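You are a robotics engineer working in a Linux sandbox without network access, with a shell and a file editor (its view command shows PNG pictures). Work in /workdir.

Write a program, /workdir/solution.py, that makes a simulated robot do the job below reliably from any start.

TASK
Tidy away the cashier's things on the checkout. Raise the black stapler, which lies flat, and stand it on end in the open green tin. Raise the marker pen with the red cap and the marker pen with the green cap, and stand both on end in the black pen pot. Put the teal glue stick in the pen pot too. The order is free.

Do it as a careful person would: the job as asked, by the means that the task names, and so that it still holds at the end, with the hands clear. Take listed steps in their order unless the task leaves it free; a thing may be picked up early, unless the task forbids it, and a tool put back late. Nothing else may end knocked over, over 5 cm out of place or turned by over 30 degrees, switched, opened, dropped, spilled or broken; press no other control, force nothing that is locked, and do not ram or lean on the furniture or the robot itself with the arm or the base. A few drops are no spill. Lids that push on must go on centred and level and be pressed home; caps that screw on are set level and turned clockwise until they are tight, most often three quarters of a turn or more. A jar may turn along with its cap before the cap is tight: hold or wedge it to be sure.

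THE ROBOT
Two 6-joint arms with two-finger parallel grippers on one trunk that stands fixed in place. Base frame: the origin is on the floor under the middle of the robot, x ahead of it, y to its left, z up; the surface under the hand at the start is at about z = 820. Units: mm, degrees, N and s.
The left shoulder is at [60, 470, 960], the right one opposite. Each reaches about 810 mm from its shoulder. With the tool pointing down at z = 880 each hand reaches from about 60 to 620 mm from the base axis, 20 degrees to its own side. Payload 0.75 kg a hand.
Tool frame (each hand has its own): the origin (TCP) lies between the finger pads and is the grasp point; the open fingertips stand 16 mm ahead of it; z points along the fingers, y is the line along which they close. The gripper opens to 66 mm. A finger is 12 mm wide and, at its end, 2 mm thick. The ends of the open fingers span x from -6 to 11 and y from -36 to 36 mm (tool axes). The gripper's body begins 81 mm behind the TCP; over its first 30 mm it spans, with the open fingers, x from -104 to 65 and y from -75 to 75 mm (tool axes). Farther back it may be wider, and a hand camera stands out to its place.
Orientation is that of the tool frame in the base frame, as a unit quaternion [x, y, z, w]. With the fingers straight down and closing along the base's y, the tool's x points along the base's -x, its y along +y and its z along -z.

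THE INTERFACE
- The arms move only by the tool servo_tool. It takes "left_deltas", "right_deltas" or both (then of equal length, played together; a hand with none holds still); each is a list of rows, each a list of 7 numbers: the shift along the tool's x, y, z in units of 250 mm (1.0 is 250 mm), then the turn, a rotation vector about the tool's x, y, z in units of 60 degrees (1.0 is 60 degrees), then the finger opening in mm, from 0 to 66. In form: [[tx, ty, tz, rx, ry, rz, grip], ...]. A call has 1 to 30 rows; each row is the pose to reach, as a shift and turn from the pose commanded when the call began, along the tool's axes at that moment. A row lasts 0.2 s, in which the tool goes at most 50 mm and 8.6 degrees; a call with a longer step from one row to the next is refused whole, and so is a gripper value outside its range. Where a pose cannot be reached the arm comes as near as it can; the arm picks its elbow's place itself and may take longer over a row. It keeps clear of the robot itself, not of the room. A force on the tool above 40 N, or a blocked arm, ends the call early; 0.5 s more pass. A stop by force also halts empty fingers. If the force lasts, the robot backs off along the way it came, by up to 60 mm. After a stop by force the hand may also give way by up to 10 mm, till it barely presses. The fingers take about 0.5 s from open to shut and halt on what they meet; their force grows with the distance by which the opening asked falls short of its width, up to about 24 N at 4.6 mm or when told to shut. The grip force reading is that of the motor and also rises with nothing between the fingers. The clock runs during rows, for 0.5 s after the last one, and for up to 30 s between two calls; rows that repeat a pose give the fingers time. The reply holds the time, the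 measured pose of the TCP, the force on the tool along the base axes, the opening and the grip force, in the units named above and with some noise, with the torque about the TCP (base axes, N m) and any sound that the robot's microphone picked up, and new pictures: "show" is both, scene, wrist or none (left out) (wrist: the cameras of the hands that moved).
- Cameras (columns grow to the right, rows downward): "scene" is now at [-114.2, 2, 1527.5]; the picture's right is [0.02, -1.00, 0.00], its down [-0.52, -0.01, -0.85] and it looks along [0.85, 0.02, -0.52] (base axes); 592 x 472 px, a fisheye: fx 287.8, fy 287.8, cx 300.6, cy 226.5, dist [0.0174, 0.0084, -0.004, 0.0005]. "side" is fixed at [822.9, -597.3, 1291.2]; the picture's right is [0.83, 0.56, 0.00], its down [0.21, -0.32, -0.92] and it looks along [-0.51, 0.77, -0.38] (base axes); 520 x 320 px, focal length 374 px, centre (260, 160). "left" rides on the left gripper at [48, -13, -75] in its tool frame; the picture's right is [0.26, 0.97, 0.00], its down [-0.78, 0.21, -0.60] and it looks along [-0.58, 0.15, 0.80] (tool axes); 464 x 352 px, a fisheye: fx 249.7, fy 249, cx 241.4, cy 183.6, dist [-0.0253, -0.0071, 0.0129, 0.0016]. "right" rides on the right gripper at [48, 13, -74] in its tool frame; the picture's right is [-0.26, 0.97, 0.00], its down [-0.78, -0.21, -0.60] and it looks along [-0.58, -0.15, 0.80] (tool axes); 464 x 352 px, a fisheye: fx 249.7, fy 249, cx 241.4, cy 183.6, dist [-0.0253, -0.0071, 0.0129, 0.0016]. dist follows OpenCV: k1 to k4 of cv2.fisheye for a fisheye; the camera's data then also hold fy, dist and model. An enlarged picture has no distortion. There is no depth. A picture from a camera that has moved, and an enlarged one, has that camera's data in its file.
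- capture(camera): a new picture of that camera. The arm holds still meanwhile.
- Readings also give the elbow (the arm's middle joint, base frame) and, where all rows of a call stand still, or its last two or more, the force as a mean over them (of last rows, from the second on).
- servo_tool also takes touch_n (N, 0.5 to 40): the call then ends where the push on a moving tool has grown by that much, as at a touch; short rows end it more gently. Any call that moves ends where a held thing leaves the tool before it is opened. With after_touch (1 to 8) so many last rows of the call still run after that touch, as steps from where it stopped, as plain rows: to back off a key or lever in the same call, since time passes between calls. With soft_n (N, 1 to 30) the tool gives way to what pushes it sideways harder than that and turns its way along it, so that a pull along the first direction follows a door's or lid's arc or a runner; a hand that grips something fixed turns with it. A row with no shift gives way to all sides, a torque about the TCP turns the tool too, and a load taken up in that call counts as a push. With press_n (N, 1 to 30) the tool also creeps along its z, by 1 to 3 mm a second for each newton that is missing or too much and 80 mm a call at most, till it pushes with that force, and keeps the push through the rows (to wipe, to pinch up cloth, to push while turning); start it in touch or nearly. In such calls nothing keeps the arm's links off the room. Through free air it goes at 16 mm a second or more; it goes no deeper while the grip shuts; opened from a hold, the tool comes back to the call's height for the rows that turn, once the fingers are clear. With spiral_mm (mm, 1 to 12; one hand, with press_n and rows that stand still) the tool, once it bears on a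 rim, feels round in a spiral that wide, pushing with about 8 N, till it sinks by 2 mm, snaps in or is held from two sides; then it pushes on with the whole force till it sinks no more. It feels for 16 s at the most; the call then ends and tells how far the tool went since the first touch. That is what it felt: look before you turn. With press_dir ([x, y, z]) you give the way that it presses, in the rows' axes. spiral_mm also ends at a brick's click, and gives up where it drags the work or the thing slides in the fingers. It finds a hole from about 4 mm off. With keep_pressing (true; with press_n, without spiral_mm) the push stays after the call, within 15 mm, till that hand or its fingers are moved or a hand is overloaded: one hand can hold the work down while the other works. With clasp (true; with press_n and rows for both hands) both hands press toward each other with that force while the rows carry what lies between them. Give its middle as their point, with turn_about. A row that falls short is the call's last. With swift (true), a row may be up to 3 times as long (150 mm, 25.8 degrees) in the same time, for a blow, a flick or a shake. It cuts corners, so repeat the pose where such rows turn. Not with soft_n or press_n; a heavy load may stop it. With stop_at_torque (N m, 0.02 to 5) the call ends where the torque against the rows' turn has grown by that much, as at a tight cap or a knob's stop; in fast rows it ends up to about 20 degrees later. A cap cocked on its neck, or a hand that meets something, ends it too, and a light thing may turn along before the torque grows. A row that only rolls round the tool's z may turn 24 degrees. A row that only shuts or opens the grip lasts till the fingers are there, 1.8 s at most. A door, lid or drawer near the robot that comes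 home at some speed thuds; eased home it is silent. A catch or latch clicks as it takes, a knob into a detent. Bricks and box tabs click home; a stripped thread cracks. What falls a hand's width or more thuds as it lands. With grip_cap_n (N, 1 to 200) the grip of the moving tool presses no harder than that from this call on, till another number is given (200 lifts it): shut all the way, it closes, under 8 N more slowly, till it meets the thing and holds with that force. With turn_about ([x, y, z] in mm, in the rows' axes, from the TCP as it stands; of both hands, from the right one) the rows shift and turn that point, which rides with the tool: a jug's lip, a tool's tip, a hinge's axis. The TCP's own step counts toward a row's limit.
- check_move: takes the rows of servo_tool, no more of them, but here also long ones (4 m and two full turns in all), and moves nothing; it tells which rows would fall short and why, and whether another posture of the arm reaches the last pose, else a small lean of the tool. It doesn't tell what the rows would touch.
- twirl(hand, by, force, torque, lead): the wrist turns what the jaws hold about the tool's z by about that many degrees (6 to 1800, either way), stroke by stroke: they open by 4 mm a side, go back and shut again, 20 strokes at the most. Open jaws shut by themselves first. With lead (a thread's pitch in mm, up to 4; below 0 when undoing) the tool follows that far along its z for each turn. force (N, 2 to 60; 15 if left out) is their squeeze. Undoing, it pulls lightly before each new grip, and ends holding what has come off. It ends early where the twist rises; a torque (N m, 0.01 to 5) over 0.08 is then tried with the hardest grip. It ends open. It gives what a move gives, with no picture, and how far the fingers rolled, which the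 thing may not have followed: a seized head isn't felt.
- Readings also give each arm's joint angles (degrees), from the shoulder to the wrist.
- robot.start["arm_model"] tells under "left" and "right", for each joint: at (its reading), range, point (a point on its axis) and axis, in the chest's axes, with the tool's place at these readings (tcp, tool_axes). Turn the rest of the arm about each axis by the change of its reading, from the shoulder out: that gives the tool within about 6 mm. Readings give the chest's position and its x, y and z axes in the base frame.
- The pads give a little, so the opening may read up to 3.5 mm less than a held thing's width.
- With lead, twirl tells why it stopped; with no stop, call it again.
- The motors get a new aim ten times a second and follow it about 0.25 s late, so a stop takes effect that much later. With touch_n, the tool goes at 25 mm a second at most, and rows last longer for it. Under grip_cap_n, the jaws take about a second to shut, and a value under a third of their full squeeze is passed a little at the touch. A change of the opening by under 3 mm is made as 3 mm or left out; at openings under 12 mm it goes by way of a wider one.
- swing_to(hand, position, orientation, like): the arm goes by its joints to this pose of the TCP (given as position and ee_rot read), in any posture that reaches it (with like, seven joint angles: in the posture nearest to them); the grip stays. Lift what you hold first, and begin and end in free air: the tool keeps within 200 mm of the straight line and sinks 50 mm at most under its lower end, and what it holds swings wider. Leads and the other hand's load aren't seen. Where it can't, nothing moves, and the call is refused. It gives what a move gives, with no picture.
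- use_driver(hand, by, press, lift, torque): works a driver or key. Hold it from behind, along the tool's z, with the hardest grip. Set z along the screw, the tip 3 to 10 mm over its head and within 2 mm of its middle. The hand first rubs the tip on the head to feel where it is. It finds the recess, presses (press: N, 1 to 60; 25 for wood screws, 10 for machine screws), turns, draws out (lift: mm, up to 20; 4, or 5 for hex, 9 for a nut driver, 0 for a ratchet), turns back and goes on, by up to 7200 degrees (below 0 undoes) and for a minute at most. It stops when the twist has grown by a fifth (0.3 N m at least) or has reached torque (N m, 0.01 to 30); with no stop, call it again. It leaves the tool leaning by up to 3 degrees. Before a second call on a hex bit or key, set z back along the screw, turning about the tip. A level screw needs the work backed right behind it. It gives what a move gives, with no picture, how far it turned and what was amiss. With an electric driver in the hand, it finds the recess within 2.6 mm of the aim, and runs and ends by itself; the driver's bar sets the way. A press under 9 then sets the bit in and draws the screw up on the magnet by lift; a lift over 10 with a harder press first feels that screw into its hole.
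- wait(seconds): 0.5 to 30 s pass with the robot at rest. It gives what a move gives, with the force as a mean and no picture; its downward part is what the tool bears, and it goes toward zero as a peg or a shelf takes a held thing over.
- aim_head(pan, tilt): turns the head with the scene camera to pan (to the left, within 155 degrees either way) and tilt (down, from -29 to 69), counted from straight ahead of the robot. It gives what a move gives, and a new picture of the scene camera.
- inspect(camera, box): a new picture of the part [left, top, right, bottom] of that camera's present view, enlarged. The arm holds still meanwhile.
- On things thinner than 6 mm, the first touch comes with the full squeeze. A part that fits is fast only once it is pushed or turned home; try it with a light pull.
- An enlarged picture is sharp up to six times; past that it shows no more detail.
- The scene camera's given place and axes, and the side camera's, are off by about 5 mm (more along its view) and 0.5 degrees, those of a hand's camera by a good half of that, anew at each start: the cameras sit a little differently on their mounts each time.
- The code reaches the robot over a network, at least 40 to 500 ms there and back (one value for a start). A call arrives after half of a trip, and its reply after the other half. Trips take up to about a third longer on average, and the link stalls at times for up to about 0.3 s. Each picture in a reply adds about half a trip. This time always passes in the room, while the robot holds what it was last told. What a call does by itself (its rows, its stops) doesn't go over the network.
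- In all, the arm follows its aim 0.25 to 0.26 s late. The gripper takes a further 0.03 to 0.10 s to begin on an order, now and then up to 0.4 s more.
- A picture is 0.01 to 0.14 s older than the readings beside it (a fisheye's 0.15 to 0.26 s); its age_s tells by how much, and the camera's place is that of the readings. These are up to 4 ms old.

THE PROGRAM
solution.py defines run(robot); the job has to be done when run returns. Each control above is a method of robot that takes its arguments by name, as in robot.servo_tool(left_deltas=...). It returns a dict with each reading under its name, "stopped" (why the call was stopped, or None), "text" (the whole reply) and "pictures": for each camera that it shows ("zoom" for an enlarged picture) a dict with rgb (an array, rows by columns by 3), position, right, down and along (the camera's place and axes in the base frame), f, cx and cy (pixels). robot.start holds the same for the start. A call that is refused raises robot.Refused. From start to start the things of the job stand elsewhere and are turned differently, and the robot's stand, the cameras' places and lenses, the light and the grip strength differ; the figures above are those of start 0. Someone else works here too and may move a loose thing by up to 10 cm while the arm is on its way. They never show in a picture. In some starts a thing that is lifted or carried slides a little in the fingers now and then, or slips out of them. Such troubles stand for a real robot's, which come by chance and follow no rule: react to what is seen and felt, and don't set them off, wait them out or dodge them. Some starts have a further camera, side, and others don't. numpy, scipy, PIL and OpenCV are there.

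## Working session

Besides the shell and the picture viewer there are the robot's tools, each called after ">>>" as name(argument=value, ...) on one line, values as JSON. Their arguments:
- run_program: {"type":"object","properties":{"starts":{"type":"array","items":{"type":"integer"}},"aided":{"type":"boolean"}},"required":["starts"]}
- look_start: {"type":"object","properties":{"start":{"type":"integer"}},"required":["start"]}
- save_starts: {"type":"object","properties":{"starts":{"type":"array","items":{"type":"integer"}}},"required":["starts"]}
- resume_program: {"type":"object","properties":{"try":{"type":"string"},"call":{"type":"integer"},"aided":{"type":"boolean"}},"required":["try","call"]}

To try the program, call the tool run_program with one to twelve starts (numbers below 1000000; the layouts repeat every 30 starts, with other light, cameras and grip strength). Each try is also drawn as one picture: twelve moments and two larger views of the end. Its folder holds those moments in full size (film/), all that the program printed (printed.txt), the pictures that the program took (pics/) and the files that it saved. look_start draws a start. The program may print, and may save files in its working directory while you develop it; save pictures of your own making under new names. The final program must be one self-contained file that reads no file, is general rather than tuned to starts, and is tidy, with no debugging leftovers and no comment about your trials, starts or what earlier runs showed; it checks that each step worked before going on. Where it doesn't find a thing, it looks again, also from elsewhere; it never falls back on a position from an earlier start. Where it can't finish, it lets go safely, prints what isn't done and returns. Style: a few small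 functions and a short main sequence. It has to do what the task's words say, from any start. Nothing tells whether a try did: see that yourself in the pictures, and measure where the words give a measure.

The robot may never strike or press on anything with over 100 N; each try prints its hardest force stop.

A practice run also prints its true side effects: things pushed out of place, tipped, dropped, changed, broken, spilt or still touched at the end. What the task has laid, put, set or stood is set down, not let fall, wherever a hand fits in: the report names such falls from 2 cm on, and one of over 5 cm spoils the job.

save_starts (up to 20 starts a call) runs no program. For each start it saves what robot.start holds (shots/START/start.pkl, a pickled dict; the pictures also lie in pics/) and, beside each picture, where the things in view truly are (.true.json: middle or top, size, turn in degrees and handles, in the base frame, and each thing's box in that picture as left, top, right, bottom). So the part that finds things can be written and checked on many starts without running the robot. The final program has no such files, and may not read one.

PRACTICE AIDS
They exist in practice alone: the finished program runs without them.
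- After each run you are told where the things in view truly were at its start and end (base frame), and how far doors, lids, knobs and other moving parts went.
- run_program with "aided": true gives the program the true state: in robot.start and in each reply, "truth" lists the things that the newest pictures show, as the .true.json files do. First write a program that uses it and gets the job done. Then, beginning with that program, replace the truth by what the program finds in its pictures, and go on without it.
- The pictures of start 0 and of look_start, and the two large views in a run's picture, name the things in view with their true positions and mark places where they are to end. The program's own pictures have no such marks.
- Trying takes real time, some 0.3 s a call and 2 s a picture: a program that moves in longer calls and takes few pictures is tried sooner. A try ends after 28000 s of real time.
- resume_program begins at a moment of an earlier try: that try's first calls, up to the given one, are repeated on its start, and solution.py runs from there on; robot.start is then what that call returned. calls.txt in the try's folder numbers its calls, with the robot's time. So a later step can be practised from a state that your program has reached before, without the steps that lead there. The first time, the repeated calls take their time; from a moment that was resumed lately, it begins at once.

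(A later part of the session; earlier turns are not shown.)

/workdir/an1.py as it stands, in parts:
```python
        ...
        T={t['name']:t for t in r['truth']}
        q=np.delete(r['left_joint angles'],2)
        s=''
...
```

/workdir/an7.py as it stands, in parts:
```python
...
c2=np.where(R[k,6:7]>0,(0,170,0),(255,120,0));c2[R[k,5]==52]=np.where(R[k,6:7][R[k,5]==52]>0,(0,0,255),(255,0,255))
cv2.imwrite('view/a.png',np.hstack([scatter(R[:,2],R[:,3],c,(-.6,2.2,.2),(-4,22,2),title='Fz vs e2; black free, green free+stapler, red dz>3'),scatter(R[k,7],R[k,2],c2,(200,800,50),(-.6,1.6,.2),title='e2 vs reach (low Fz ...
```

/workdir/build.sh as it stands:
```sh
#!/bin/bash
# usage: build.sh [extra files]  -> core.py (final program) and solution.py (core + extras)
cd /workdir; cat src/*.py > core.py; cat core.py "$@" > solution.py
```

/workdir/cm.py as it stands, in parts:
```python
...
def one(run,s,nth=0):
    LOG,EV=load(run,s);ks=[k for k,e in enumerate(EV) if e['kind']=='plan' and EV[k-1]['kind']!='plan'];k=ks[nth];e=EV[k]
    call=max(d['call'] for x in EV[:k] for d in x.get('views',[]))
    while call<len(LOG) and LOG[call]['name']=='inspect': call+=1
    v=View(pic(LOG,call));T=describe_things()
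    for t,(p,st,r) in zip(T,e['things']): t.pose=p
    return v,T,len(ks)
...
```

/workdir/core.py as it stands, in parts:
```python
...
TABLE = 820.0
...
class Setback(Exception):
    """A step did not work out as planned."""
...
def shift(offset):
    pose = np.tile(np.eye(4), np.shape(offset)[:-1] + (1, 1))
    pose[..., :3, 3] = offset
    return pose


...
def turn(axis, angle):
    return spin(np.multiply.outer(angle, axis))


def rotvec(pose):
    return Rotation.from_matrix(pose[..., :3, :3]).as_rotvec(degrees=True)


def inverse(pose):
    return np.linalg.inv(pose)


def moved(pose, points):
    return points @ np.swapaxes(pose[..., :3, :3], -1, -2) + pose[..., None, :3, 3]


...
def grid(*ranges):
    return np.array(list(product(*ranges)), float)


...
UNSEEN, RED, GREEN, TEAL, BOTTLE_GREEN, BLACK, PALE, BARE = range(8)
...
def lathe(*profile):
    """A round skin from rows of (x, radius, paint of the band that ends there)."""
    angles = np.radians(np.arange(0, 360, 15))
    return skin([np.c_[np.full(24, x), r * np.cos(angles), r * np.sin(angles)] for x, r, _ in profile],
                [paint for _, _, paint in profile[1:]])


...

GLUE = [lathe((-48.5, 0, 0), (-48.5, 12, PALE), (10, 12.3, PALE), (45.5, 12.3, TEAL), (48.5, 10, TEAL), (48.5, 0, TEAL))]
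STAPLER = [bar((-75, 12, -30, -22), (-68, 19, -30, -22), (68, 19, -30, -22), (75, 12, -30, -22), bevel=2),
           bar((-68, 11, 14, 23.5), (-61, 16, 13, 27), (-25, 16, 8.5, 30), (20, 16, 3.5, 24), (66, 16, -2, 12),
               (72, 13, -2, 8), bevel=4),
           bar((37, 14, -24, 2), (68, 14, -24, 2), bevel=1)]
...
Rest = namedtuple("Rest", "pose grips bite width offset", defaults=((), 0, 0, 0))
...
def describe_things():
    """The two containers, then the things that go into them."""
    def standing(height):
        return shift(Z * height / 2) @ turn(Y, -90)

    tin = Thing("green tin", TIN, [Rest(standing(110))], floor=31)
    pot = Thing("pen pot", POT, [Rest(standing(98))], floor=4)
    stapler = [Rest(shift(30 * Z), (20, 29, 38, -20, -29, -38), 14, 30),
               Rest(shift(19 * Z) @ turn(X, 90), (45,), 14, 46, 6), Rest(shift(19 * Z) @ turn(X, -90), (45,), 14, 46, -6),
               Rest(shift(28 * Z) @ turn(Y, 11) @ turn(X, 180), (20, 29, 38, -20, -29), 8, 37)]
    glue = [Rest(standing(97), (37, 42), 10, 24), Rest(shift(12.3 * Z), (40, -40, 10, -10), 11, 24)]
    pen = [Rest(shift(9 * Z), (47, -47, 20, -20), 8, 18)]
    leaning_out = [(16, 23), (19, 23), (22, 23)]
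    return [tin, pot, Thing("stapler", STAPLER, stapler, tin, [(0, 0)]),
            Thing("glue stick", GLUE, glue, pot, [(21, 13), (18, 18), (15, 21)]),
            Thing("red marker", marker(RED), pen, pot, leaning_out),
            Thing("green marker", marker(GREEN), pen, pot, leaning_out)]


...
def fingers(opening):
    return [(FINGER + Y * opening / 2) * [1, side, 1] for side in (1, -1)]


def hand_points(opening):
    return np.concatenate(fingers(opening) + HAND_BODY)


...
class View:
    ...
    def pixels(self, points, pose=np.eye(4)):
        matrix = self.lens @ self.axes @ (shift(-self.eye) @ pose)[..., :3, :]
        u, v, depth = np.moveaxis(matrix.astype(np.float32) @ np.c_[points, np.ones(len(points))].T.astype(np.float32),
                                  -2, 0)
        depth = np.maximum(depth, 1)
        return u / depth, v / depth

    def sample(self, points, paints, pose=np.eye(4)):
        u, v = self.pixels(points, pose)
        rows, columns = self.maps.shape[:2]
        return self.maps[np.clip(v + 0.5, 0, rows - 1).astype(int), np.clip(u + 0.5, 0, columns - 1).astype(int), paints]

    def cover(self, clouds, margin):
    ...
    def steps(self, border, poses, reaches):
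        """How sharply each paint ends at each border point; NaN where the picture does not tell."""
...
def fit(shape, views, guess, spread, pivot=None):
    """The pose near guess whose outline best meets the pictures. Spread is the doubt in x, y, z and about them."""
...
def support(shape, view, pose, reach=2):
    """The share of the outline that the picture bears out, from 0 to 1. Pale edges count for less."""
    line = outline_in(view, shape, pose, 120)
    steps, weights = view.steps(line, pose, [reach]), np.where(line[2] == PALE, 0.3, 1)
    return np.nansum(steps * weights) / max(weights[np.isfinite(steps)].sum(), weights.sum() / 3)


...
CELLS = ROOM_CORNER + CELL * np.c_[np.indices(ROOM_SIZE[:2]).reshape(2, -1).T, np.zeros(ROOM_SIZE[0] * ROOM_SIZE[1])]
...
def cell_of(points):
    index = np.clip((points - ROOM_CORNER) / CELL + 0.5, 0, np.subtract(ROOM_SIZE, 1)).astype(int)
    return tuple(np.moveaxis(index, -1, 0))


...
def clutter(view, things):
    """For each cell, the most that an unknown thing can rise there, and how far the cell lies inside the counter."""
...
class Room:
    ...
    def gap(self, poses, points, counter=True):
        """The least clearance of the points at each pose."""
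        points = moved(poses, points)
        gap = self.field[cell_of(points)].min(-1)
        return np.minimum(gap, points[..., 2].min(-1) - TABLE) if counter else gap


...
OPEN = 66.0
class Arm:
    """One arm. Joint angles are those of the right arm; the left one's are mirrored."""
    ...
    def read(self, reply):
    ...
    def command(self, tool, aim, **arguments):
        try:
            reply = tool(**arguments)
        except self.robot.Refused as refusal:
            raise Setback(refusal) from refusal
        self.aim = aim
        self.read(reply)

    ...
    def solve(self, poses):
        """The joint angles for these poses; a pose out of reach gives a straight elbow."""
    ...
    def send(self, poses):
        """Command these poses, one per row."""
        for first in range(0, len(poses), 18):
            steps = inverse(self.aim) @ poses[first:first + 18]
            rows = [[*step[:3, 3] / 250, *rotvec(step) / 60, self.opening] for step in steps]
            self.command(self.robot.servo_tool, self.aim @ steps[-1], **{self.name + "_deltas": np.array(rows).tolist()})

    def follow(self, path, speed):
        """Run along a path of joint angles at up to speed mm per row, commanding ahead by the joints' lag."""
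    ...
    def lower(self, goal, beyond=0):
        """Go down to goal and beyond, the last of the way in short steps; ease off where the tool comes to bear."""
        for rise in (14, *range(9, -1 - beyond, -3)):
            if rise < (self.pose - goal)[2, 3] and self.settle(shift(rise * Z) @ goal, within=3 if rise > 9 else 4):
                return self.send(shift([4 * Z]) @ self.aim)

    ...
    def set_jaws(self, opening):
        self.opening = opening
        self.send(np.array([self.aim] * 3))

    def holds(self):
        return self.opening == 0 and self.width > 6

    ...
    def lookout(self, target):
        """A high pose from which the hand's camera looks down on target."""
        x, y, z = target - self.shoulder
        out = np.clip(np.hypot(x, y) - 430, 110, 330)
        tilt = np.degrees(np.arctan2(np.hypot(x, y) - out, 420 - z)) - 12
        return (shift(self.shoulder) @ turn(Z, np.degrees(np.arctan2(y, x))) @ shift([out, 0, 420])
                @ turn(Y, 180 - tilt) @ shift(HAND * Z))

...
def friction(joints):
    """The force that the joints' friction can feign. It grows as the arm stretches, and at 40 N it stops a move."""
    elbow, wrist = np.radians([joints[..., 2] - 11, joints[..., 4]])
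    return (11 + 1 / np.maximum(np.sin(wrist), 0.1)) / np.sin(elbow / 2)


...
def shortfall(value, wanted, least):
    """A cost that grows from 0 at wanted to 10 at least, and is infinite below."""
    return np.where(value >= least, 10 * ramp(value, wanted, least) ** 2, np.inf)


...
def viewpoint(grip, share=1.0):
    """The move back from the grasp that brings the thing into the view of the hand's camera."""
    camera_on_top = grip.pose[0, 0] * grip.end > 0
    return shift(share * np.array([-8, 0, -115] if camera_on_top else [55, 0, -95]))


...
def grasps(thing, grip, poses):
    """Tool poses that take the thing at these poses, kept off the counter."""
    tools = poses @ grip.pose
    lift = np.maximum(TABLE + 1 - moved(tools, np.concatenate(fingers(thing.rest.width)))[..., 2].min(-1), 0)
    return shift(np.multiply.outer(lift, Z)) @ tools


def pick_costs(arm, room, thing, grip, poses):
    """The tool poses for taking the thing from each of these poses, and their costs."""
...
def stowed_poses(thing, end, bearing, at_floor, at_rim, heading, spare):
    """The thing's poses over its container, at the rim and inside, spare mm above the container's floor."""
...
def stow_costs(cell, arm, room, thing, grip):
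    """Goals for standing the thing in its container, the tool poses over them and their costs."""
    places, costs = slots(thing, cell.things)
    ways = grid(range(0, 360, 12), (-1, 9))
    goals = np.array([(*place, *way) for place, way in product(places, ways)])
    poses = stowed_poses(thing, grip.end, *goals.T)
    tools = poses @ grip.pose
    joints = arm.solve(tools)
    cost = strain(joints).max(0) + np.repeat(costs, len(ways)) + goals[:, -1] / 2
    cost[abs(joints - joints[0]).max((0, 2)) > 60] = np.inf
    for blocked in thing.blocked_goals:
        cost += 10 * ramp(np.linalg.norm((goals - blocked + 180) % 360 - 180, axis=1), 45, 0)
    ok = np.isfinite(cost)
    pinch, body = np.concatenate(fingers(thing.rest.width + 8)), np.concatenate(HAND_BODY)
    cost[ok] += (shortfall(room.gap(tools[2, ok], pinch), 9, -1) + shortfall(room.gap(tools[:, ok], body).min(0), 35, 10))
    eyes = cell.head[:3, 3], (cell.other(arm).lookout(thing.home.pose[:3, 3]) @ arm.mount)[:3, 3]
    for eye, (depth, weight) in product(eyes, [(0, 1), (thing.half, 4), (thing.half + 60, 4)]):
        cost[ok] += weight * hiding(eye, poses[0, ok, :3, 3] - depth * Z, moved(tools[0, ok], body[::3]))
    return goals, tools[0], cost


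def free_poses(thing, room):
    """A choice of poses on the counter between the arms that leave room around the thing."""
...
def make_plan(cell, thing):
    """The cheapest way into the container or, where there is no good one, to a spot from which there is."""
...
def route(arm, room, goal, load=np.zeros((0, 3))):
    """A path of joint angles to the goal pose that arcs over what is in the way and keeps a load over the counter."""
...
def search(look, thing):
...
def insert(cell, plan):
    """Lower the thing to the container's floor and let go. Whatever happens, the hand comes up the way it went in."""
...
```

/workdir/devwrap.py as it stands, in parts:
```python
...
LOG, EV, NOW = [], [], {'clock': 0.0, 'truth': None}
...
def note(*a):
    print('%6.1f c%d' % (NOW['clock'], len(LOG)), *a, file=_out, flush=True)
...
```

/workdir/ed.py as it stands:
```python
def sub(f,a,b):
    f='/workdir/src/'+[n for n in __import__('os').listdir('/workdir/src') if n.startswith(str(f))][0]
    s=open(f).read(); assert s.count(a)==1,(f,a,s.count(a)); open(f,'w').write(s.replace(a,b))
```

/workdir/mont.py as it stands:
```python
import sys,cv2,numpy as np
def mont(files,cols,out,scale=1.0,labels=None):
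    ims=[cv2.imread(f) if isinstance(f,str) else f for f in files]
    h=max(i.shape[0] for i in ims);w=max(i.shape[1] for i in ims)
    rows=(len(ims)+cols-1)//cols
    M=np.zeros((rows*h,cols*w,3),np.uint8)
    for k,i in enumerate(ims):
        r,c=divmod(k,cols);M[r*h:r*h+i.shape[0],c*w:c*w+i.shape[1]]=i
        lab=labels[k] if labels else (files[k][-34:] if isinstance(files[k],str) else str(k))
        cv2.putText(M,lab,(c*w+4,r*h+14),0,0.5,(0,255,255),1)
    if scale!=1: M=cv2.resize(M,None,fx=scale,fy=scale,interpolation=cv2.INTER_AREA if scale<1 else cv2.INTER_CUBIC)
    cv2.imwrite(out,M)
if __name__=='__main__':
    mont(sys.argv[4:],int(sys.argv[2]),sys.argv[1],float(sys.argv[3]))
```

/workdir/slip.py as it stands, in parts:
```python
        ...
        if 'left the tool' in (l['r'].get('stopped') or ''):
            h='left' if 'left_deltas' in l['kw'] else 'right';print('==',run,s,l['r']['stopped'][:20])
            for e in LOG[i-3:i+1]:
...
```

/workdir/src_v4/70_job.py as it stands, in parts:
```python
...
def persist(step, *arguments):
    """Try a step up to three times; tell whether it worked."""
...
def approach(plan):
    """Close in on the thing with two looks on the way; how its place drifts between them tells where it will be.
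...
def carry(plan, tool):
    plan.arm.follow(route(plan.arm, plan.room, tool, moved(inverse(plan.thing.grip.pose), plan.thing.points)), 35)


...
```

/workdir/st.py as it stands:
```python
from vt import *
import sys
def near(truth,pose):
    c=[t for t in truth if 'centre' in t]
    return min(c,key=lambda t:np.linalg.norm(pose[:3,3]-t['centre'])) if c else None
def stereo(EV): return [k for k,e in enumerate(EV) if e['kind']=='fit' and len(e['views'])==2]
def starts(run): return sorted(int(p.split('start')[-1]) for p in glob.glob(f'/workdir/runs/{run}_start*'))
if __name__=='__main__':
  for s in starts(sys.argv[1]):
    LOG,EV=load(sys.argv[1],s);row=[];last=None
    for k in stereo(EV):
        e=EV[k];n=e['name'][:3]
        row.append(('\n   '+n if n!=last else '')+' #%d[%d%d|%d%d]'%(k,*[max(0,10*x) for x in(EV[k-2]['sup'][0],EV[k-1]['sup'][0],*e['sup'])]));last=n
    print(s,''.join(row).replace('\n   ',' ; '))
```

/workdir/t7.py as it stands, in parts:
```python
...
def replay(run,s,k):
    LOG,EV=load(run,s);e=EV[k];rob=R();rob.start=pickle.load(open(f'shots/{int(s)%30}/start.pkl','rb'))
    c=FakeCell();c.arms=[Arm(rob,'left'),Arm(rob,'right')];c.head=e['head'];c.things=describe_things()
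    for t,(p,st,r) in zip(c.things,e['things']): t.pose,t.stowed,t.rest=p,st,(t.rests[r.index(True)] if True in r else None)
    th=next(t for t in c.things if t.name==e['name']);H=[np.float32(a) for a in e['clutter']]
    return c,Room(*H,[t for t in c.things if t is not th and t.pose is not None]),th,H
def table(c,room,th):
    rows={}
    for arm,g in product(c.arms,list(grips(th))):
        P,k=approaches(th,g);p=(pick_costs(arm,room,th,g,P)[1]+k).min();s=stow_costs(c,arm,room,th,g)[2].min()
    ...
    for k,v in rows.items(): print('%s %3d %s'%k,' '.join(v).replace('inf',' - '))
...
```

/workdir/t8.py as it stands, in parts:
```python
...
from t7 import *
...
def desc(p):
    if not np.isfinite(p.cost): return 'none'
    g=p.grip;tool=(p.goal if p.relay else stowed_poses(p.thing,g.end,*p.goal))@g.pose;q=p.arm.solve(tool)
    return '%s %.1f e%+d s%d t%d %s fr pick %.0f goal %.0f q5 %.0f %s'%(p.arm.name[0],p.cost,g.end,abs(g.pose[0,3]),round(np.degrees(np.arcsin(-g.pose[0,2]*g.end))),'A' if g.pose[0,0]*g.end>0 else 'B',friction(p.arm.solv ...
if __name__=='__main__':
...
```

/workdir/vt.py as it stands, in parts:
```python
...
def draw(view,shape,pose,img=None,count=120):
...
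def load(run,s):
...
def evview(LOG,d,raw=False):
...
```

```bash
cd /workdir && python3 - <<'E'
from t8 import *
run,s='020','52';LOG,EV=load(run,s);k=9
c,room,th,H=replay(run,s,k);c.clutter=H=clutter(*cm.one(run,s)[:2]);room=c.room(without=th)
print([(t.name[:3],t.pose[:3,3].round().tolist()) for t in c.things if t.pose is not None]);table(c,room,th)
P=free_poses(th,room);print(len(P),np.unique(P[:,:2,3],axis=0).tolist())
im=cv2.applyColorMap(np.uint8(H[0].clip(0,255)),cv2.COLORMAP_JET);im[room.field[...,2]<0]|=np.uint8(128);im[H[1]<=0]//=2
cv2.imwrite('view/a.png',cv2.resize(im[::-1,::-1],None,fx=2,fy=2,interpolation=0))
E
```

```text
[('gre', [608.0, -65.0, 875.0]), ('pen', [444.0, -81.0, 869.0]), ('sta', [409.0, 64.0, 850.0]), ('glu', [464.0, -339.0, 869.0]), ('red', [629.0, -244.0, 829.0]), ('gre', [574.0, 303.0, 829.0])]
l  20 A  22/ -    2/54    0/67    0/92    0/ -    0/ -    0/ -    1/ -    0/ - 
l  20 B  32/ -   15/50    5/71    1/102   0/ -    0/ -    0/ -    2/ -   - / - 
l  29 A  16/42    1/51    0/76    0/110   0/ -    0/ -    0/ -    1/ -    0/ - 
l  29 B  27/38   11/51    4/80    0/124   0/ -    0/ -    0/ -    2/ -   - / - 
l  38 A  10/38    1/55    0/93    0/124   0/ -    0/ -    0/ -    1/ -    0/ - 
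l  38 B  23/35    9/54    2/99    0/124   0/ -    0/ -    0/ -    2/ -   - / - 
l -20 A   2/ -   12/38   35/41   - /58   - /115  - / -   - / -   - / -   - / - 
l -20 B   1/ -    5/34   30/43   - /62   - /127  - / -   - / -   - / -   - / - 
l -29 A   3/34   19/33   - /42   - /59   - /134  - / -   - / -   - / -   - / - 
l -29 B   2/27    8/32   37/44   - /64   - / -   - / -   - / -   - / -   - / - 
l -38 A   7/29   30/32   - /48   - /68   - / -   - / -   - / -   - / -   - / - 
l -38 B   3/24   14/31   43/51   - /75   - / -   - / -   - / -   - / -   - / - 
r  20 A  - / -   - /15   - /7    - /5    - /2    - /2    - /6    - /21   - / - 
r  20 B  - / -   - /11   - /6    - /5    - /4    - /4    - /5    - /17   - / - 
r  29 A  - /16   - /7    - /3    - /0    - /1    - /3    - /6    - /29   - / - 
r  29 B  - /9    - /5    - /1    - /0    - /1    - /3    - /6    - /24   - / - 
r  38 A  - /10   - /3    - /1    - /0    - /1    - /3    - /8    - /42   - / - 
r  38 B  - /4    - /0    - /-0   - /0    - /1    - /4    - /6    - /35   - / - 
r -20 A  - / -   72/15   39/7    - /5    - /1    - /2    - /4    - /14   - / - 
r -20 B  - / -   - /10   - /6    - /5    - /3    - /3    - /4    - /10   - / - 
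r -29 A  - /16   55/7    - /3    - /0    - /0    - /2    - /4    - /18   - / - 
r -29 B  - /9    - /5    - /1    - /0    - /1    - /2    - /4    - /13   - / - 
r -38 A  81/9    56/3    - /0    - /0    - /1    - /2    - /5    - /24   - / - 
r -38 B  - /4   102/0   128/-0   - /0    - /1    - /3    - /4    - /18   - / - 
336 [[400.0, -330.0], [400.0, -300.0], [400.0, -270.0], [400.0, -240.0], [430.0, -270.0], [430.0, -240.0], [430.0, 90.0], [430.0, 120.0], [460.0, -270.0], [460.0, -240.0], [460.0, -210.0], [460.0, -180.0], [460.0, 60.0], [460.0, 90.0], [460.0, 120.0], [460.0, 150.0], [460.0, 180.0], [460.0, 210.0], [460.0, 240.0], [460.0, 270.0], [460.0, 300.0], [460.0, 330.0], [490.0, -270.0], [490.0, -240.0], [490.0, -210.0], [490.0, -180.0], [490.0, 30.0], [490.0, 60.0], [490.0, 90.0], [490.0, 120.0], [490.0, 150.0], [490.0, 180.0], [490.0, 210.0], [490.0, 240.0], [490.0, 270.0], [490.0, 300.0], [490.0, 330.0], [520.0, -300.0], [520.0, -270.0], [520.0, -240.0], [520.0, -210.0], [520.0, 30.0], [520.0, 60.0], [520.0, 90.0], [520.0, 120.0], [520.0, 150.0], [520.0, 180.0], [520.0, 210.0]]
```

View /workdir/view/a.png

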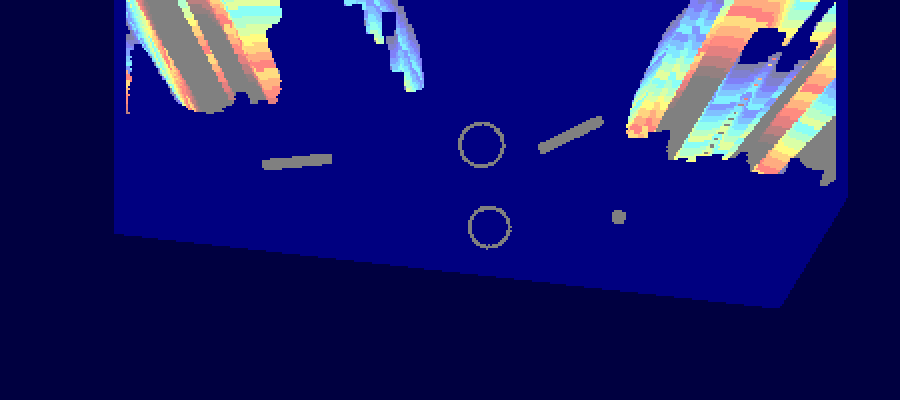

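```bash
cd /workdir && cat > an8.py <<'E'
from vt import *
from st import starts
import sys
out=[]
for run in sys.argv[1:]:
  for s in starts(run):
    LOG,EV=load(run,s);row={}
    for c in LOG:
        r=c['r']
        for h in('left','right'):
            if c['name']=='servo_tool' and h+'_deltas' in c['kw']:
                q=np.delete(r[h+'_joint angles'],2);f=friction(q);F=np.linalg.norm(r[h+'_wrist_force'])
                if f>24 and r[h+'_position'][2]>1000: row.setdefault(h[0],[]).append((F/f,F,f))
    out.append('%s:%d '%(run,s)+' '.join('%s %.2f(%.0f/%.0f) max%.0f'%(h,*max(v),max(x[2] for x in v)) for h,v in row.items())+' stops%d'%sum('limit' in (c['r'].get('stopped') or '') for c in LOG))
print('\n'.join(o for o in out if 'max' in o))
E
python3 an8.py 017 018 020; python3 - <<'E'
from t8 import *
run,s='020','52';LOG,EV=load(run,s);k=9
for i,c in enumerate(LOG):
    if 'limit' in (c['r'].get('stopped') or ''):
        p=next(x for x in LOG[i-1::-1] if 'left_joint angles' in x['r']);print(i+1,p['r']['left_joint angles'],c['r']['left_joint angles'],c['r']['left_wrist_force'],len(c['kw']['left_deltas']),c['r']['stopped'][:17],c['r']['stopped'][150:])
c,room,th,H=replay(run,s,k);c.clutter=H=clutter(*cm.one(run,s)[:2]);room=c.room(without=th)
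import core
old=core.relays
def rl(*a):
    P=sorted(old(*a),key=lambda p:p.cost)
    for p in P[:3]: print(desc(p))
    return P
core.relays=rl;make_plan(c,th)
E
```

```text
017:1 r 0.87(33/37) max45 l 1.06(26/25) max29 stops0
017:2 r 1.01(31/31) max34 stops0
017:6 l 0.94(29/31) max35 stops0
017:7 l 0.90(23/25) max36 r 1.07(27/25) max25 stops0
017:8 l 1.11(28/25) max29 stops0
017:10 r 0.87(32/37) max43 l 0.83(32/38) max43 stops0
017:11 l 0.99(24/24) max29 r 0.93(24/26) max26 stops0
017:12 r 1.07(30/28) max38 stops0
017:19 r 1.03(29/28) max32 stops0
017:22 l 1.01(28/28) max42 r 1.07(26/25) max28 stops0
018:34 l 1.03(29/28) max60 r 0.91(24/26) max29 stops0
018:35 l 0.98(26/27) max35 stops0
018:38 l 1.03(27/26) max31 r 0.28(7/27) max27 stops0
018:44 r 0.99(27/27) max30 stops0
018:46 l 0.69(16/24) max24 r 0.91(22/24) max27 stops0
018:48 r 0.93(24/25) max25 l 0.97(24/25) max28 stops0
018:54 l 1.25(30/24) max26 stops0
018:55 r 0.85(24/28) max30 l 0.92(23/24) max24 stops0
018:57 l 1.01(28/28) max31 r 0.83(23/27) max27 stops0
018:58 r 0.91(24/26) max26 stops0
020:42 r 0.95(24/25) max37 l 0.79(20/26) max26 stops0
020:43 r 1.00(31/31) max41 l 0.89(22/24) max26 stops0
020:47 l 0.96(31/32) max35 r 0.92(27/29) max33 stops0
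020:49 r 0.99(25/25) max27 l 0.82(21/26) max26 stops0
020:50 l 0.83(20/24) max28 r 1.03(30/30) max34 stops0
020:52 l 0.96(33/34) max42 r 1.11(29/26) max28 stops4
020:56 r 0.86(21/24) max28 stops0
020:59 r 0.87(28/32) max35 l 0.85(21/25) max25 stops0
020:61 r 0.87(29/33) max38 l 0.81(27/33) max33 stops0
020:64 l 1.08(29/27) max29 r 0.75(22/30) max30 stops0
020:67 l 0.89(28/31) max33 r 0.96(23/24) max27 stops0
020:68 l 1.03(27/27) max29 r 0.83(22/26) max26 stops0
35 [38.4, 51.6, 0.0, 47.7, 125.2, 26.5, -126.2] [36.6, 51.3, 0.0, 51.1, 122.2, 27.1, -118.7] [-9.1, 8.4, -0.5] 4 stopped in row 4  sured one
249 [47.4, 49.0, 0.0, 52.8, -147.2, 21.1, -32.5] [47.4, 49.0, 0.0, 55.4, -146.6, 21.2, -31.7] [-13.6, 14.7, -1.5] 18 stopped in row 4  sured one
250 [47.4, 49.0, 0.0, 55.4, -146.6, 21.2, -31.7] [47.4, 48.8, 0.0, 56.9, -145.4, 21.0, -31.7] [-14.1, 13.3, -1.6] 18 stopped in row 4  sured one
251 [47.4, 48.8, 0.0, 56.9, -145.4, 21.0, -31.7] [47.4, 48.2, 0.0, 59.0, -146.2, 21.3, -30.2] [-14.3, 12.7, -2.0] 18 stopped in row 4  sured one
l 32.3 e+1 s20 t28 B fr pick 19 goal 24 q5 71 RELAY[460. 120.]
l 32.5 e+1 s20 t28 A fr pick 19 goal 24 q5 71 RELAY[460. 120.]
l 32.7 e+1 s20 t35 A fr pick 18 goal 24 q5 73 RELAY[460. 120.]
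```

```bash
cd /workdir && python3 - <<'E'
from cm import *
ims=[]
for a in ('020:52','019:88'):
    v,T,_=one(*a.split(':'));H,ins=clutter(v,T);im=v.rgb[:,:,::-1].copy()
    u,q=v.pixels(CELLS[((ins>0)&(ins<=4)).ravel()]);im=cv2.resize(im,None,fx=1.5,fy=1.5)
    for x,y in zip(u,q): cv2.circle(im,(int(x*1.5),int(y*1.5)),0,(0,255,0),-1)
    h=im.shape[0];ims.append(im[int(h*.4):int(h*.66)])
cv2.imwrite('view/a.png',np.vstack([i[:,:min(k.shape[1] for k in ims)] for i in ims]));print(ims[0].shape)
E
```

```text
(231, 888, 3)
```

View /workdir/view/a.png

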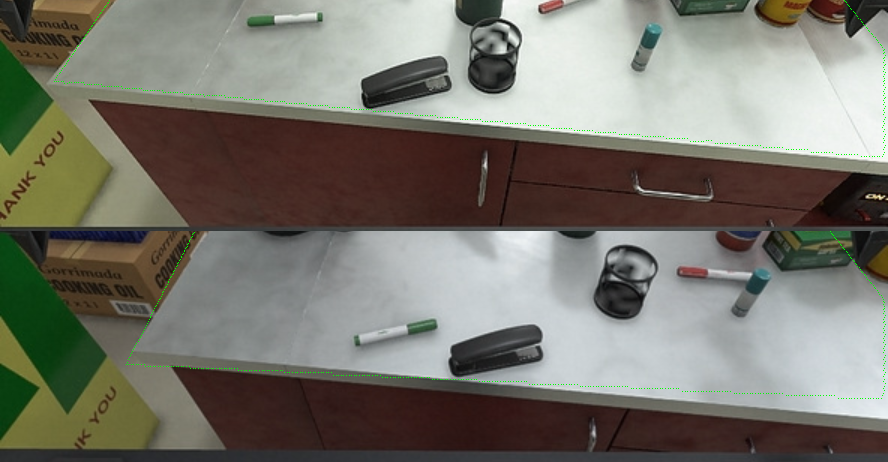

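```bash
cd /workdir && cat > /tmp/x.py <<'E'
import sys;sys.path.insert(0,'/workdir')
from t8 import *
run,s='020','52';LOG,EV=load(run,s);k=9
c,room,th,H=replay(run,s,k);c.clutter=H=clutter(*cm.one(run,s)[:2]);room=c.room(without=th)
import core
old=core.relays
def rl(thing,room,options):
    spots = grid(range(380, 560, 15), range(-15, 151, 15), [TABLE])
    poses = (shift(spots)[:, None] @ turn(Z, np.arange(0, 360, 10)) @ thing.rest.pose).reshape(-1, 4, 4)
    inside = room.inside[cell_of(moved(poses, thing.points))[:2]].min(1);gap=room.gap(poses, thing.points, False)
    k=(inside>10)&(gap>18);poses,inside,gap=poses[k],inside[k],gap[k]
    L=np.array([pick_costs(arm, room, thing, grip, poses)[1] for arm, grip, *_ in options])
    on=L+np.array([o[4] for o in options])[:,None];fi=L+np.array([o[3] for o in options])[:,None]
    cost=10+on.min(0)+fi.min(0)
    for lo in (10,20,30,40):
      for i in np.argsort(np.where(inside>lo,cost,np.inf))[:3]:
        g=options[on[:,i].argmin()][1];a=options[on[:,i].argmin()][0];t=grasps(thing,g,poses[i]);st=np.stack([t, shift(40 * Z) @ t, t @ viewpoint(g, 0.5), t @ viewpoint(g)])
        print(lo,'%.1f'%cost[i],poses[i,:2,3],'yaw %.0f'%np.degrees(np.arctan2(*poses[i,1::-1,0])),'in %.0f gap %.0f first %.1f onward %.1f'%(inside[i],gap[i],fi[:,i].min(),on[:,i].min()),a.name,'e%+d s%d t%d %s'%(g.end,abs(g.pose[0,3]),round(np.degrees(np.arcsin(-g.pose[0,2]*g.end))),'A' if g.pose[0,0]*g.end>0 else 'B'),friction(a.solve(st)),room.gap(st,hand_points(64),False))
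    return []
core.relays=rl;make_plan(c,th)
E
python3 /tmp/x.py
```

```text
10 17.0 [410. 105.] yaw 70 in 12 gap 46 first 0.0 onward 7.0 right e-1 s20 t35 A [28.9 29.9 25.1 23. ] [27.1 34.4 27.  46. ]
10 17.2 [410.  90.] yaw 70 in 16 gap 46 first 0.0 onward 7.2 right e-1 s20 t28 A [30.5 32.3 27.3 25.9] [23.6 33.1 34.3 46. ]
10 19.1 [410. 120.] yaw 70 in 12 gap 46 first 0.0 onward 9.1 right e-1 s29 t35 A [29.7 30.8 25.6 23.4] [34.9 39.7 32.1 46. ]
20 21.6 [440. 105.] yaw 60 in 32 gap 46 first 0.5 onward 11.1 right e-1 s20 t35 A [32.3 33.8 27.  24.3] [23.3 34.4 26.3 46. ]
20 22.6 [425. 105.] yaw 70 in 28 gap 46 first 0.0 onward 12.6 right e-1 s20 t35 A [30.9 32.2 26.3 23.9] [19.6 29.2 18.6 46. ]
20 23.0 [440. 120.] yaw 60 in 32 gap 46 first 0.2 onward 12.8 right e-1 s29 t35 A [33.4 35.2 27.6 24.7] [31.  42.6 33.7 46. ]
30 21.6 [440. 105.] yaw 60 in 32 gap 46 first 0.5 onward 11.1 right e-1 s20 t35 A [32.3 33.8 27.  24.3] [23.3 34.4 26.3 46. ]
30 23.0 [440. 120.] yaw 60 in 32 gap 46 first 0.2 onward 12.8 right e-1 s29 t35 A [33.4 35.2 27.6 24.7] [31.  42.6 33.7 46. ]
30 26.9 [440.  90.] yaw 60 in 36 gap 46 first 0.9 onward 16.0 right e-1 s29 t28 A [31.9 34.  28.2 26.5] [15.9 26.2 26.8 46. ]
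40 27.6 [455. 120.] yaw 60 in 48 gap 46 first 0.8 onward 16.8 right e-1 s38 t35 A [33.2 34.9 27.5 24.7] [24.4 32.1 23.4 46. ]
40 28.8 [455. 105.] yaw 60 in 48 gap 46 first 1.5 onward 17.3 right e-1 s29 t35 A [32.2 33.7 26.9 24.3] [19.5 24.1 16.7 44.6]
40 31.8 [440. 105.] yaw 70 in 44 gap 46 first 0.0 onward 21.8 right e-1 s20 t35 A [33.5 35.4 27.8 25.1] [14.8 22.7 12.4 46. ]
```

```bash
cd /workdir && python3 - <<'E'
from ed import sub
sub(60,'''    spots = grid(range(280, 530, 30), range(-330, 331, 30), [TABLE])
    poses = (shift(spots)[:, None] @ turn(Z, np.arange(0, 360, 20)) @ thing.rest.pose).reshape(-1, 4, 4)
''','''    spots = grid(range(280, 530, 20), range(-330, 331, 20), [TABLE])
    poses = (shift(spots)[:, None] @ turn(Z, np.arange(0, 360, 20)) @ thing.rest.pose).reshape(-1, 4, 4)
''')
sub(60,"(inside > 40)]","(inside > (50 if thing.round else 28))]")
sub(60,"RANDOM.uniform(0, 900, len(free)))[:500]]","RANDOM.uniform(0, 900, len(free)))[:900]]")
sub(50,'''    def slide(self, goal, speed=12):
''','''    def draw_in(self):
        """Bend a stretched arm by shoulder and elbow in turns, so that their friction does not add up."""
        for _ in range(4):
            if friction(self.joints) > 30:
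                for turns in [0, -7, -1, 0, 0, 0], [0, 1, 9, 0, 0, 0]:
                    self.follow(self.joints + np.linspace(0, turns, 9), 25)

    def slide(self, goal, speed=12):
''')
sub(70,'''def carry(plan, tool):
    plan.arm.follow(''','''def carry(plan, tool):
    plan.arm.draw_in()
    plan.arm.follow(''')
E
sed -n '/^def park/,/^def next_plan/p' src/70_job.py
```

```text
def park(arm, room):
    if room.gap(arm.pose, hand_points(arm.width)) < 20:
        persist(arm.slide, shift(20 * Z) @ arm.pose @ shift(-30 * Z))
    if distance(arm.pose, arm.rest) > 40:
        arm.opening = OPEN
        arm.follow(route(arm, room, arm.rest), 45)
        arm.swing(arm.rest)


def attempt(cell, plan):
    """Carry out a plan. It ends with nothing in the hands and both arms out of the way."""
    try:
        pick(plan)
        if plan.relay:
            set_down(plan, plan.goal)
        else:
            stow(cell, plan)
    except Setback as setback:
        print(f"Setback: {setback}.")
    if plan.arm.holds():
        persist(put_back, plan._replace(room=cell.room(without=plan.thing)))
    for arm in plan.arm, cell.other(plan.arm):
        persist(park, arm, cell.room())


def next_plan(cell, waiting):
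```

```bash
cd /workdir && python3 - <<'E'
from ed import sub
sub(50,'''        """Bend a stretched arm by shoulder and elbow in turns, so that their friction does not add up."""
        for _ in range(4):
            if friction(self.joints) > 30:
                for turns in [0, -7, -1, 0, 0, 0], [0, 1, 9, 0, 0, 0]:
''','''        """Where a stretched arm tends to stall, bend it by shoulder and elbow in turn, lest their friction add up."""
        for _ in range(3):
            if self.has_stalled and friction(self.joints) > 29:
                for turns in [0, -9, -1, 0, 0, 0], [0, 1, 9, 0, 0, 0]:
''')
sub(50,'''        self.opening = OPEN
        self.read(robot.start)''','''        self.opening, self.has_stalled = OPEN, False
        self.read(robot.start)''')
sub(50,'''            self.aim = self.pose
            raise Setback(reply''','''            self.aim = self.pose
            self.has_stalled |= "force" in reply["stopped"]
            raise Setback(reply''')
sub(70,'''def carry(plan, tool):
    plan.arm.draw_in()
    plan.arm.follow(route(plan.arm, plan.room, tool, moved(inverse(plan.thing.grip.pose), plan.thing.points)), 35)
''','''def load(arm, thing):
    """The points of the thing in the hand, in the tool's frame."""
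    if not arm.holds():
        raise Setback(f"the {thing.name} has slipped out")
    return moved(inverse(thing.grip.pose), thing.points)


def carry(plan, tool):
    points = load(plan.arm, plan.thing)
    plan.arm.draw_in()
    plan.arm.follow(route(plan.arm, plan.room, tool, points), 35)
''')
sub(70,'''    arm, thing, grasp = plan.arm, plan.thing, approach(plan)
''','''    arm, thing, grasp = plan.arm, plan.thing, approach(plan)
    thing.grip = plan.grip
''')
sub(70,'''            thing.grip = plan.grip
            return arm.slide''','''            return arm.slide''')
sub(70,'''def track(container, view):''','''def let_go(plan):
    """Lower the thing onto whatever lies below it and open the fingers."""
    arm = plan.arm
    height = moved(arm.pose, load(arm, plan.thing))[:, 2].min() - TABLE
    arm.lower(shift(-height * Z) @ arm.pose, beyond=24)
    arm.set_jaws(OPEN)


def track(container, view):''')
sub(70,'''    carry(plan, stowed_poses(thing, thing.grip.end, *plan.goal)[0] @ thing.grip.pose)
    persist(helper.swing, helper.lookout(thing.home.pose[:3, 3]))
    persist(insert, cell, plan)
''','''    if persist(carry, plan, stowed_poses(thing, thing.grip.end, *plan.goal)[0] @ thing.grip.pose):
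        persist(helper.swing, helper.lookout(thing.home.pose[:3, 3]))
        persist(insert, cell, plan)
''')
sub(70,'''        arm.opening = OPEN
        arm.follow(route(arm, room, arm.rest), 45)''','''        arm.opening = OPEN
        arm.draw_in()
        arm.follow(route(arm, room, arm.rest), 45)''')
sub(70,'''    if plan.arm.holds():
        persist(put_back, plan._replace(room=cell.room(without=plan.thing)))
''','''    for way_out in put_back, let_go:
        if plan.arm.holds():
            persist(way_out, plan._replace(room=cell.room(without=plan.thing)))
''')
E
grep -h STOP runs/0{17,18,19,20}_start*/dev.txt | cut -c12- | sed 's/row [0-9]*/row N/; s/(left/(X/; s/(right/(X/; s/^[ 0-9]*//' | sort | uniq -c; ./show.sh 020 52 170 | grep -n -B4 "not to be made"; sed -n '/^def measure_grip/,/^def insert/p' src/70_job.py | head -5
```

```text
      4 STOP stopped in row N (X hand): the force on the tool passed its limit at 40 N (the readings are from after the stop); the commanded pose is now the measured one
      8 STOP stopped in row N (X hand): the held thing left the tool; the commanded pose is now the measured one
134- 376.9 c236 settle l n 1 goal [443.2 32.2 854.2] err [-1. 1.4 -3.6] rot 0.3 e2 -0.04 F [4.4, -5.6, 4.1] w 66.0
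135- 378.7 c237 grip l 0 w 28.6 f 31.6
136- 393.1 c244 fit#106 stapler d [-10.3 -6.9 0.8] rot [0.1 3.1 -5.2] sup [0.28, 0.0] err [-28.4 36.9 -50.6] tilt 153 yaw -36.0
137- 393.1 c244 fit#107 stapler d [-13. -10. 9.9] rot [3.9 8.4 -6.2] sup [0.28, 0.03] err [-31.1 33.8 -41.5] tilt 153 yaw -36.0
138: 393.1 c244 SETBACK the stapler is not to be made out in the hand
139- 393.1 c246 fit#110 stapler d [-2.3 -10.6 -4.7] rot [1.3 3.8 -0.9] sup [0.25, 0.01] err [-20.4 33.2 -56.1] tilt 153 yaw -36.0
140- 393.1 c246 fit#111 stapler d [-9.8 3.7 8.7] rot [16. 7.8 -6.3] sup [0.43, 0.01] err [-27.8 47.6 -42.7] tilt 153 yaw -36.0
141: 393.1 c246 SETBACK the stapler is not to be made out in the hand
142- 393.1 c248 fit#114 stapler d [4.7 0.6 -5.7] rot [7. -2.4 -0.9] sup [0.31, 0.06] err [-13.3 44.5 -57.1] tilt 153 yaw -36.0
143- 393.1 c248 fit#115 stapler d [-11.1 1. 9. ] rot [11.8 6.2 1.5] sup [0.34, 0.04] err [-29.2 44.8 -42.4] tilt 153 yaw -36.0
144: 393.1 c248 SETBACK the stapler is not to be made out in the hand
def measure_grip(cell, arm, thing):
    """Find the grip as the head and the free hand see it, with the container as their common mark."""
    if not arm.holds():
        raise Setback(f"the {thing.name} has slipped out")
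    home, tool = thing.home, arm.pose
```

```bash
cd /workdir && python3 - <<'E'
from vt import *
LOG,EV=load('020',52);ims=[]
for k in (106,110):
    e=EV[k];views=[evview(LOG,d) for d in e['views']];tool=e['arms'][0][0];best=[]
    for p in (-75,-50,-25,25,50,75):
        G=tool@turn(Y,p)@inverse(tool)@e['guess']@turn(Z,[0,180])
        P=[fit(STAPLER,views,g,[8,8,8,6,6,6],tool[:3,3]) for g in G]
        S=[[support(STAPLER,v,q,3) for v in views] for q in P];print(k,p,np.round(S,2).tolist(),P[0][:3,3]-e['truth'][0]['centre'])
        best+=[(np.mean(s),q) for s,q in zip(S,P)]
    q=max(best,key=lambda b:b[0])[1]
    if k==106: ims+=[cv2.resize(draw(v,STAPLER,q),(450,450)) for v in views]
cv2.imwrite('view/a.png',np.hstack(ims))
E
```

```text
106 -75 [[0.4, 0.24], [0.15, 0.18]] [-51.9  58.1 -10.6]
106 -50 [[0.24, 0.09], [0.23, 0.11]] [-40.8  49.2 -34.2]
106 -25 [[0.39, 0.03], [0.37, -0.03]] [-29.5  31.6 -41.3]
106 25 [[0.4, 0.03], [0.16, 0.03]] [  4.2  41.  -55.2]
106 50 [[0.46, 0.15], [0.46, 0.06]] [  3.6  16.3 -14. ]
106 75 [[0.41, 0.31], [0.62, 0.12]] [  5.   14.  -12.8]
110 -75 [[0.38, 0.18], [0.15, 0.12]] [-48.4  59.6 -11.3]
110 -50 [[0.23, 0.1], [0.21, 0.06]] [-38.8  45.9 -37.2]
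110 -25 [[0.36, -0.01], [0.37, 0.03]] [-31.7  29.8 -39.8]
110 25 [[0.24, 0.01], [0.29, 0.01]] [-13.8  25.1 -48.6]
110 50 [[0.49, 0.15], [0.27, 0.25]] [  1.2  15.4 -15.8]
110 75 [[0.44, 0.33], [0.6, 0.09]] [  6.4  13.2 -13.5]
```

View /workdir/view/a.png

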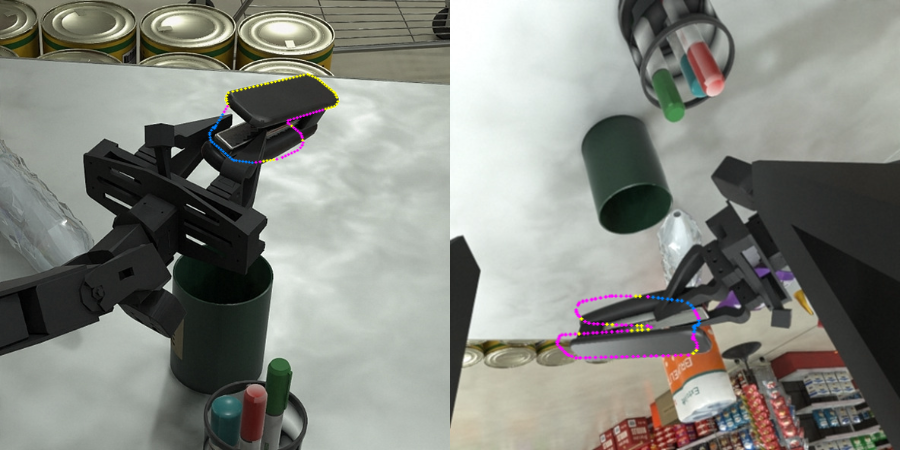

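```bash
cd /workdir && python3 - <<'E'
import glob,re,numpy as np
rows=[]
for f in sorted(glob.glob('runs/01[6789]_start*/dev.txt')+glob.glob('runs/02*_start*/dev.txt')):
    cur=None
    for l in open(f):
        m=re.search(r'PLAN#\d+ (\w+) .*e([+-]1) s(\d+) t(-?\d+) (.)',l)
        if m: cur=[int(m.group(2))*int(m.group(3)),int(m.group(4)),None] if m.group(1)=='stapler' and 'RELAY' not in l else None
        if cur:
            m=re.search(r'grip . 0 w (\S+)',l)
            if m: cur[2]=float(m.group(1))
            m=re.search(r'fit#\d+ stapler d \[(.*?)\] rot \[(.*?)\] sup \[(\S+), (\S+)\]',l)
            if m: rows.append((cur[0],'w%.0f:%.0f'%(cur[2],np.linalg.norm([float(x) for x in m.group(2).split()][:2]))+('!' if float(m.group(4))<.1 else '')));cur=None
            elif 'left the tool' in l: rows.append((cur[0],'w%.0f:SLIP'%cur[2]));cur=None
for s in sorted({r[0] for r in rows}): print(s,' '.join(r[1] for r in rows if r[0]==s))
E
python3 - <<'E'
import sys;sys.path.insert(0,'/workdir')
from ed import sub
sub(70,'''    if not arm.holds():
        raise Setback(f"the {thing.name} has slipped out")
    home, tool = thing.home, arm.pose
''','''    home, tool = thing.home, arm.pose
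''')
sub(70,"    target = (home.pose + tool)[:3, 3] / 2\n","    target = (home.pose + tool)[:3, 3] / 2\n")
sub(70,'''        load = moved(inverse(thing.grip.pose), thing.points)
        off = moved(entry, load) - moved(arm.pose, load)
''','''        off = moved(entry - arm.pose, load(arm, thing))
''')
sub(70,'''def load(arm, thing):
    """The points of the thing in the hand, in the tool's frame."""
    if not arm.holds():
        raise Setback(f"the {thing.name} has slipped out")
    return moved(inverse(thing.grip.pose), thing.points)


def carry(plan, tool):
    points = load(plan.arm, plan.thing)
    plan.arm.draw_in()
    plan.arm.follow(route(plan.arm, plan.room, tool, points), 35)
''','''def check_hold(arm, thing):
    if not arm.holds():
        raise Setback(f"the {thing.name} has slipped out")


def in_hand(thing):
    """The thing's points in the frame of the tool that holds it."""
    return moved(inverse(thing.grip.pose), thing.points)


def carry(plan, tool):
    check_hold(plan.arm, plan.thing)
    plan.arm.draw_in()
    plan.arm.follow(route(plan.arm, plan.room, tool, in_hand(plan.thing)), 35)
''')
sub(70,"moved(entry - arm.pose, load(arm, thing))","moved(entry, in_hand(thing)) - moved(arm.pose, in_hand(thing))")
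sub(70,"moved(arm.pose, load(arm, plan.thing))","moved(arm.pose, in_hand(plan.thing))")
sub(70,'''    home, tool = thing.home, arm.pose
''','''    check_hold(arm, thing)
    home, tool = thing.home, arm.pose
''')
E
./build.sh devwrap.py; python3 -m pyflakes core.py 2>&1 | head; awk 'length>120{print FILENAME": "FNR": "length}' src/*.py; python3 t8.py 020:52 020:42
```

```text
-38 w30:11 w32:7 w29:3!
-29 w30:17 w30:6 w31:1 w30:2 w31:3 w30:5 w30:14 w31:1 w30:9
-20 w29:1 w34:2 w29:2 w34:6 w30:5 w30:1 w30:1 w30:0 w31:3 w29:3 w31:2 w30:5 w30:8
20 w31:3 w33:3 w31:2 w31:3 w31:4 w31:6 w31:3 w32:4 w31:4 w30:3 w30:2 w31:3 w32:7 w32:2 w32:3 w31:9
29 w30:5 w30:4 w31:12 w31:0 w31:2 w31:4 w32:5 w31:3
38 w31:4 w30:4
45 w51:15 w50:17
python3.13: No module named pyflakes
src/20_shapes.py: 36: 121
src/20_shapes.py: 107: 122
src/30_vision.py: 50: 121
src/50_arm.py: 62: 121
src/60_plan.py: 122: 122
L22 tin [608. -65.] l 21.9 e+1 s20 t28 B fr pick 19 goal 23 q5 68 RELAY[440. 110.] -> r 12.7 e-1 s29 t35 A fr pick 31 goal 32 q5 22 
L12 tin [660. -77.] l 25.1 e+1 s20 t-7 B fr pick 23 goal 18 q5 64 RELAY[340. 130.] -> r 15.9 e-1 s20 t28 A fr pick 30 goal 37 q5 21 
```

```bash
cd /workdir && python3 - <<'E'
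from ed import sub
sub(20,"GLUE = [lathe((-48.5, 0, 0), (-48.5, 12, PALE), (10, 12.3, PALE), (45.5, 12.3, TEAL), (48.5, 10, TEAL), (48.5, 0, TEAL))]",
"GLUE = [lathe((-48.5, 0, 0), (-48.5, 12, PALE), (10, 12.3, PALE), (45.5, 12.3, TEAL), (48.5, 10, TEAL),\n              (48.5, 0, TEAL))]")
sub(20,"14, 46, 6), Rest(shift(19 * Z)","14, 46, 6),\n               Rest(shift(19 * Z)")
sub(30,'''        rows, columns = self.maps.shape[:2]
        return self.maps[np.clip(v + 0.5, 0, rows - 1).astype(int), np.clip(u + 0.5, 0, columns - 1).astype(int), paints]
''','''        row, column = (np.clip(place + 0.5, 0, size - 1).astype(int) for place, size in zip((v, u), self.maps.shape))
        return self.maps[row, column, paints]
''')
sub(50,'''            rows = [[*step[:3, 3] / 250, *rotvec(step) / 60, self.opening] for step in steps]
            self.command(self.robot.servo_tool, self.aim @ steps[-1], **{self.name + "_deltas": np.array(rows).tolist()})
''','''            rows = np.c_[steps[:, :3, 3] / 250, rotvec(steps) / 60, np.full(len(steps), self.opening)]
            self.command(self.robot.servo_tool, self.aim @ steps[-1], **{self.name + "_deltas": rows.tolist()})
''')
sub(60,'''    cost[ok] += (shortfall(room.gap(tools[2, ok], pinch), 9, -1) + shortfall(room.gap(tools[:, ok], body).min(0), 35, 10))
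''','''    cost[ok] += shortfall(room.gap(tools[2, ok], pinch), 9, -1) + shortfall(room.gap(tools[:, ok], body).min(0), 35, 10)
''')
E
cat > stall.py <<'E'
_ai = Arm.__init__
def _a2(s, *a): _ai(s, *a); s.has_stalled = True
Arm.__init__ = _a2
_di = Arm.draw_in
def _d2(s):
    p, f = s.pose, friction(s.joints); _di(s)
    if p is not s.pose: note('DRAWIN', s.name, '%.0f -> %.0f' % (f, friction(s.joints)), p[:3, 3], (s.pose - p)[:3, 3])
Arm.draw_in = _d2
E
./build.sh devwrap.py stall.py; awk 'length>120{print FILENAME": "FNR": "length}' src/*.py; python3 -c "import solution"
```

```text
(no output)
```

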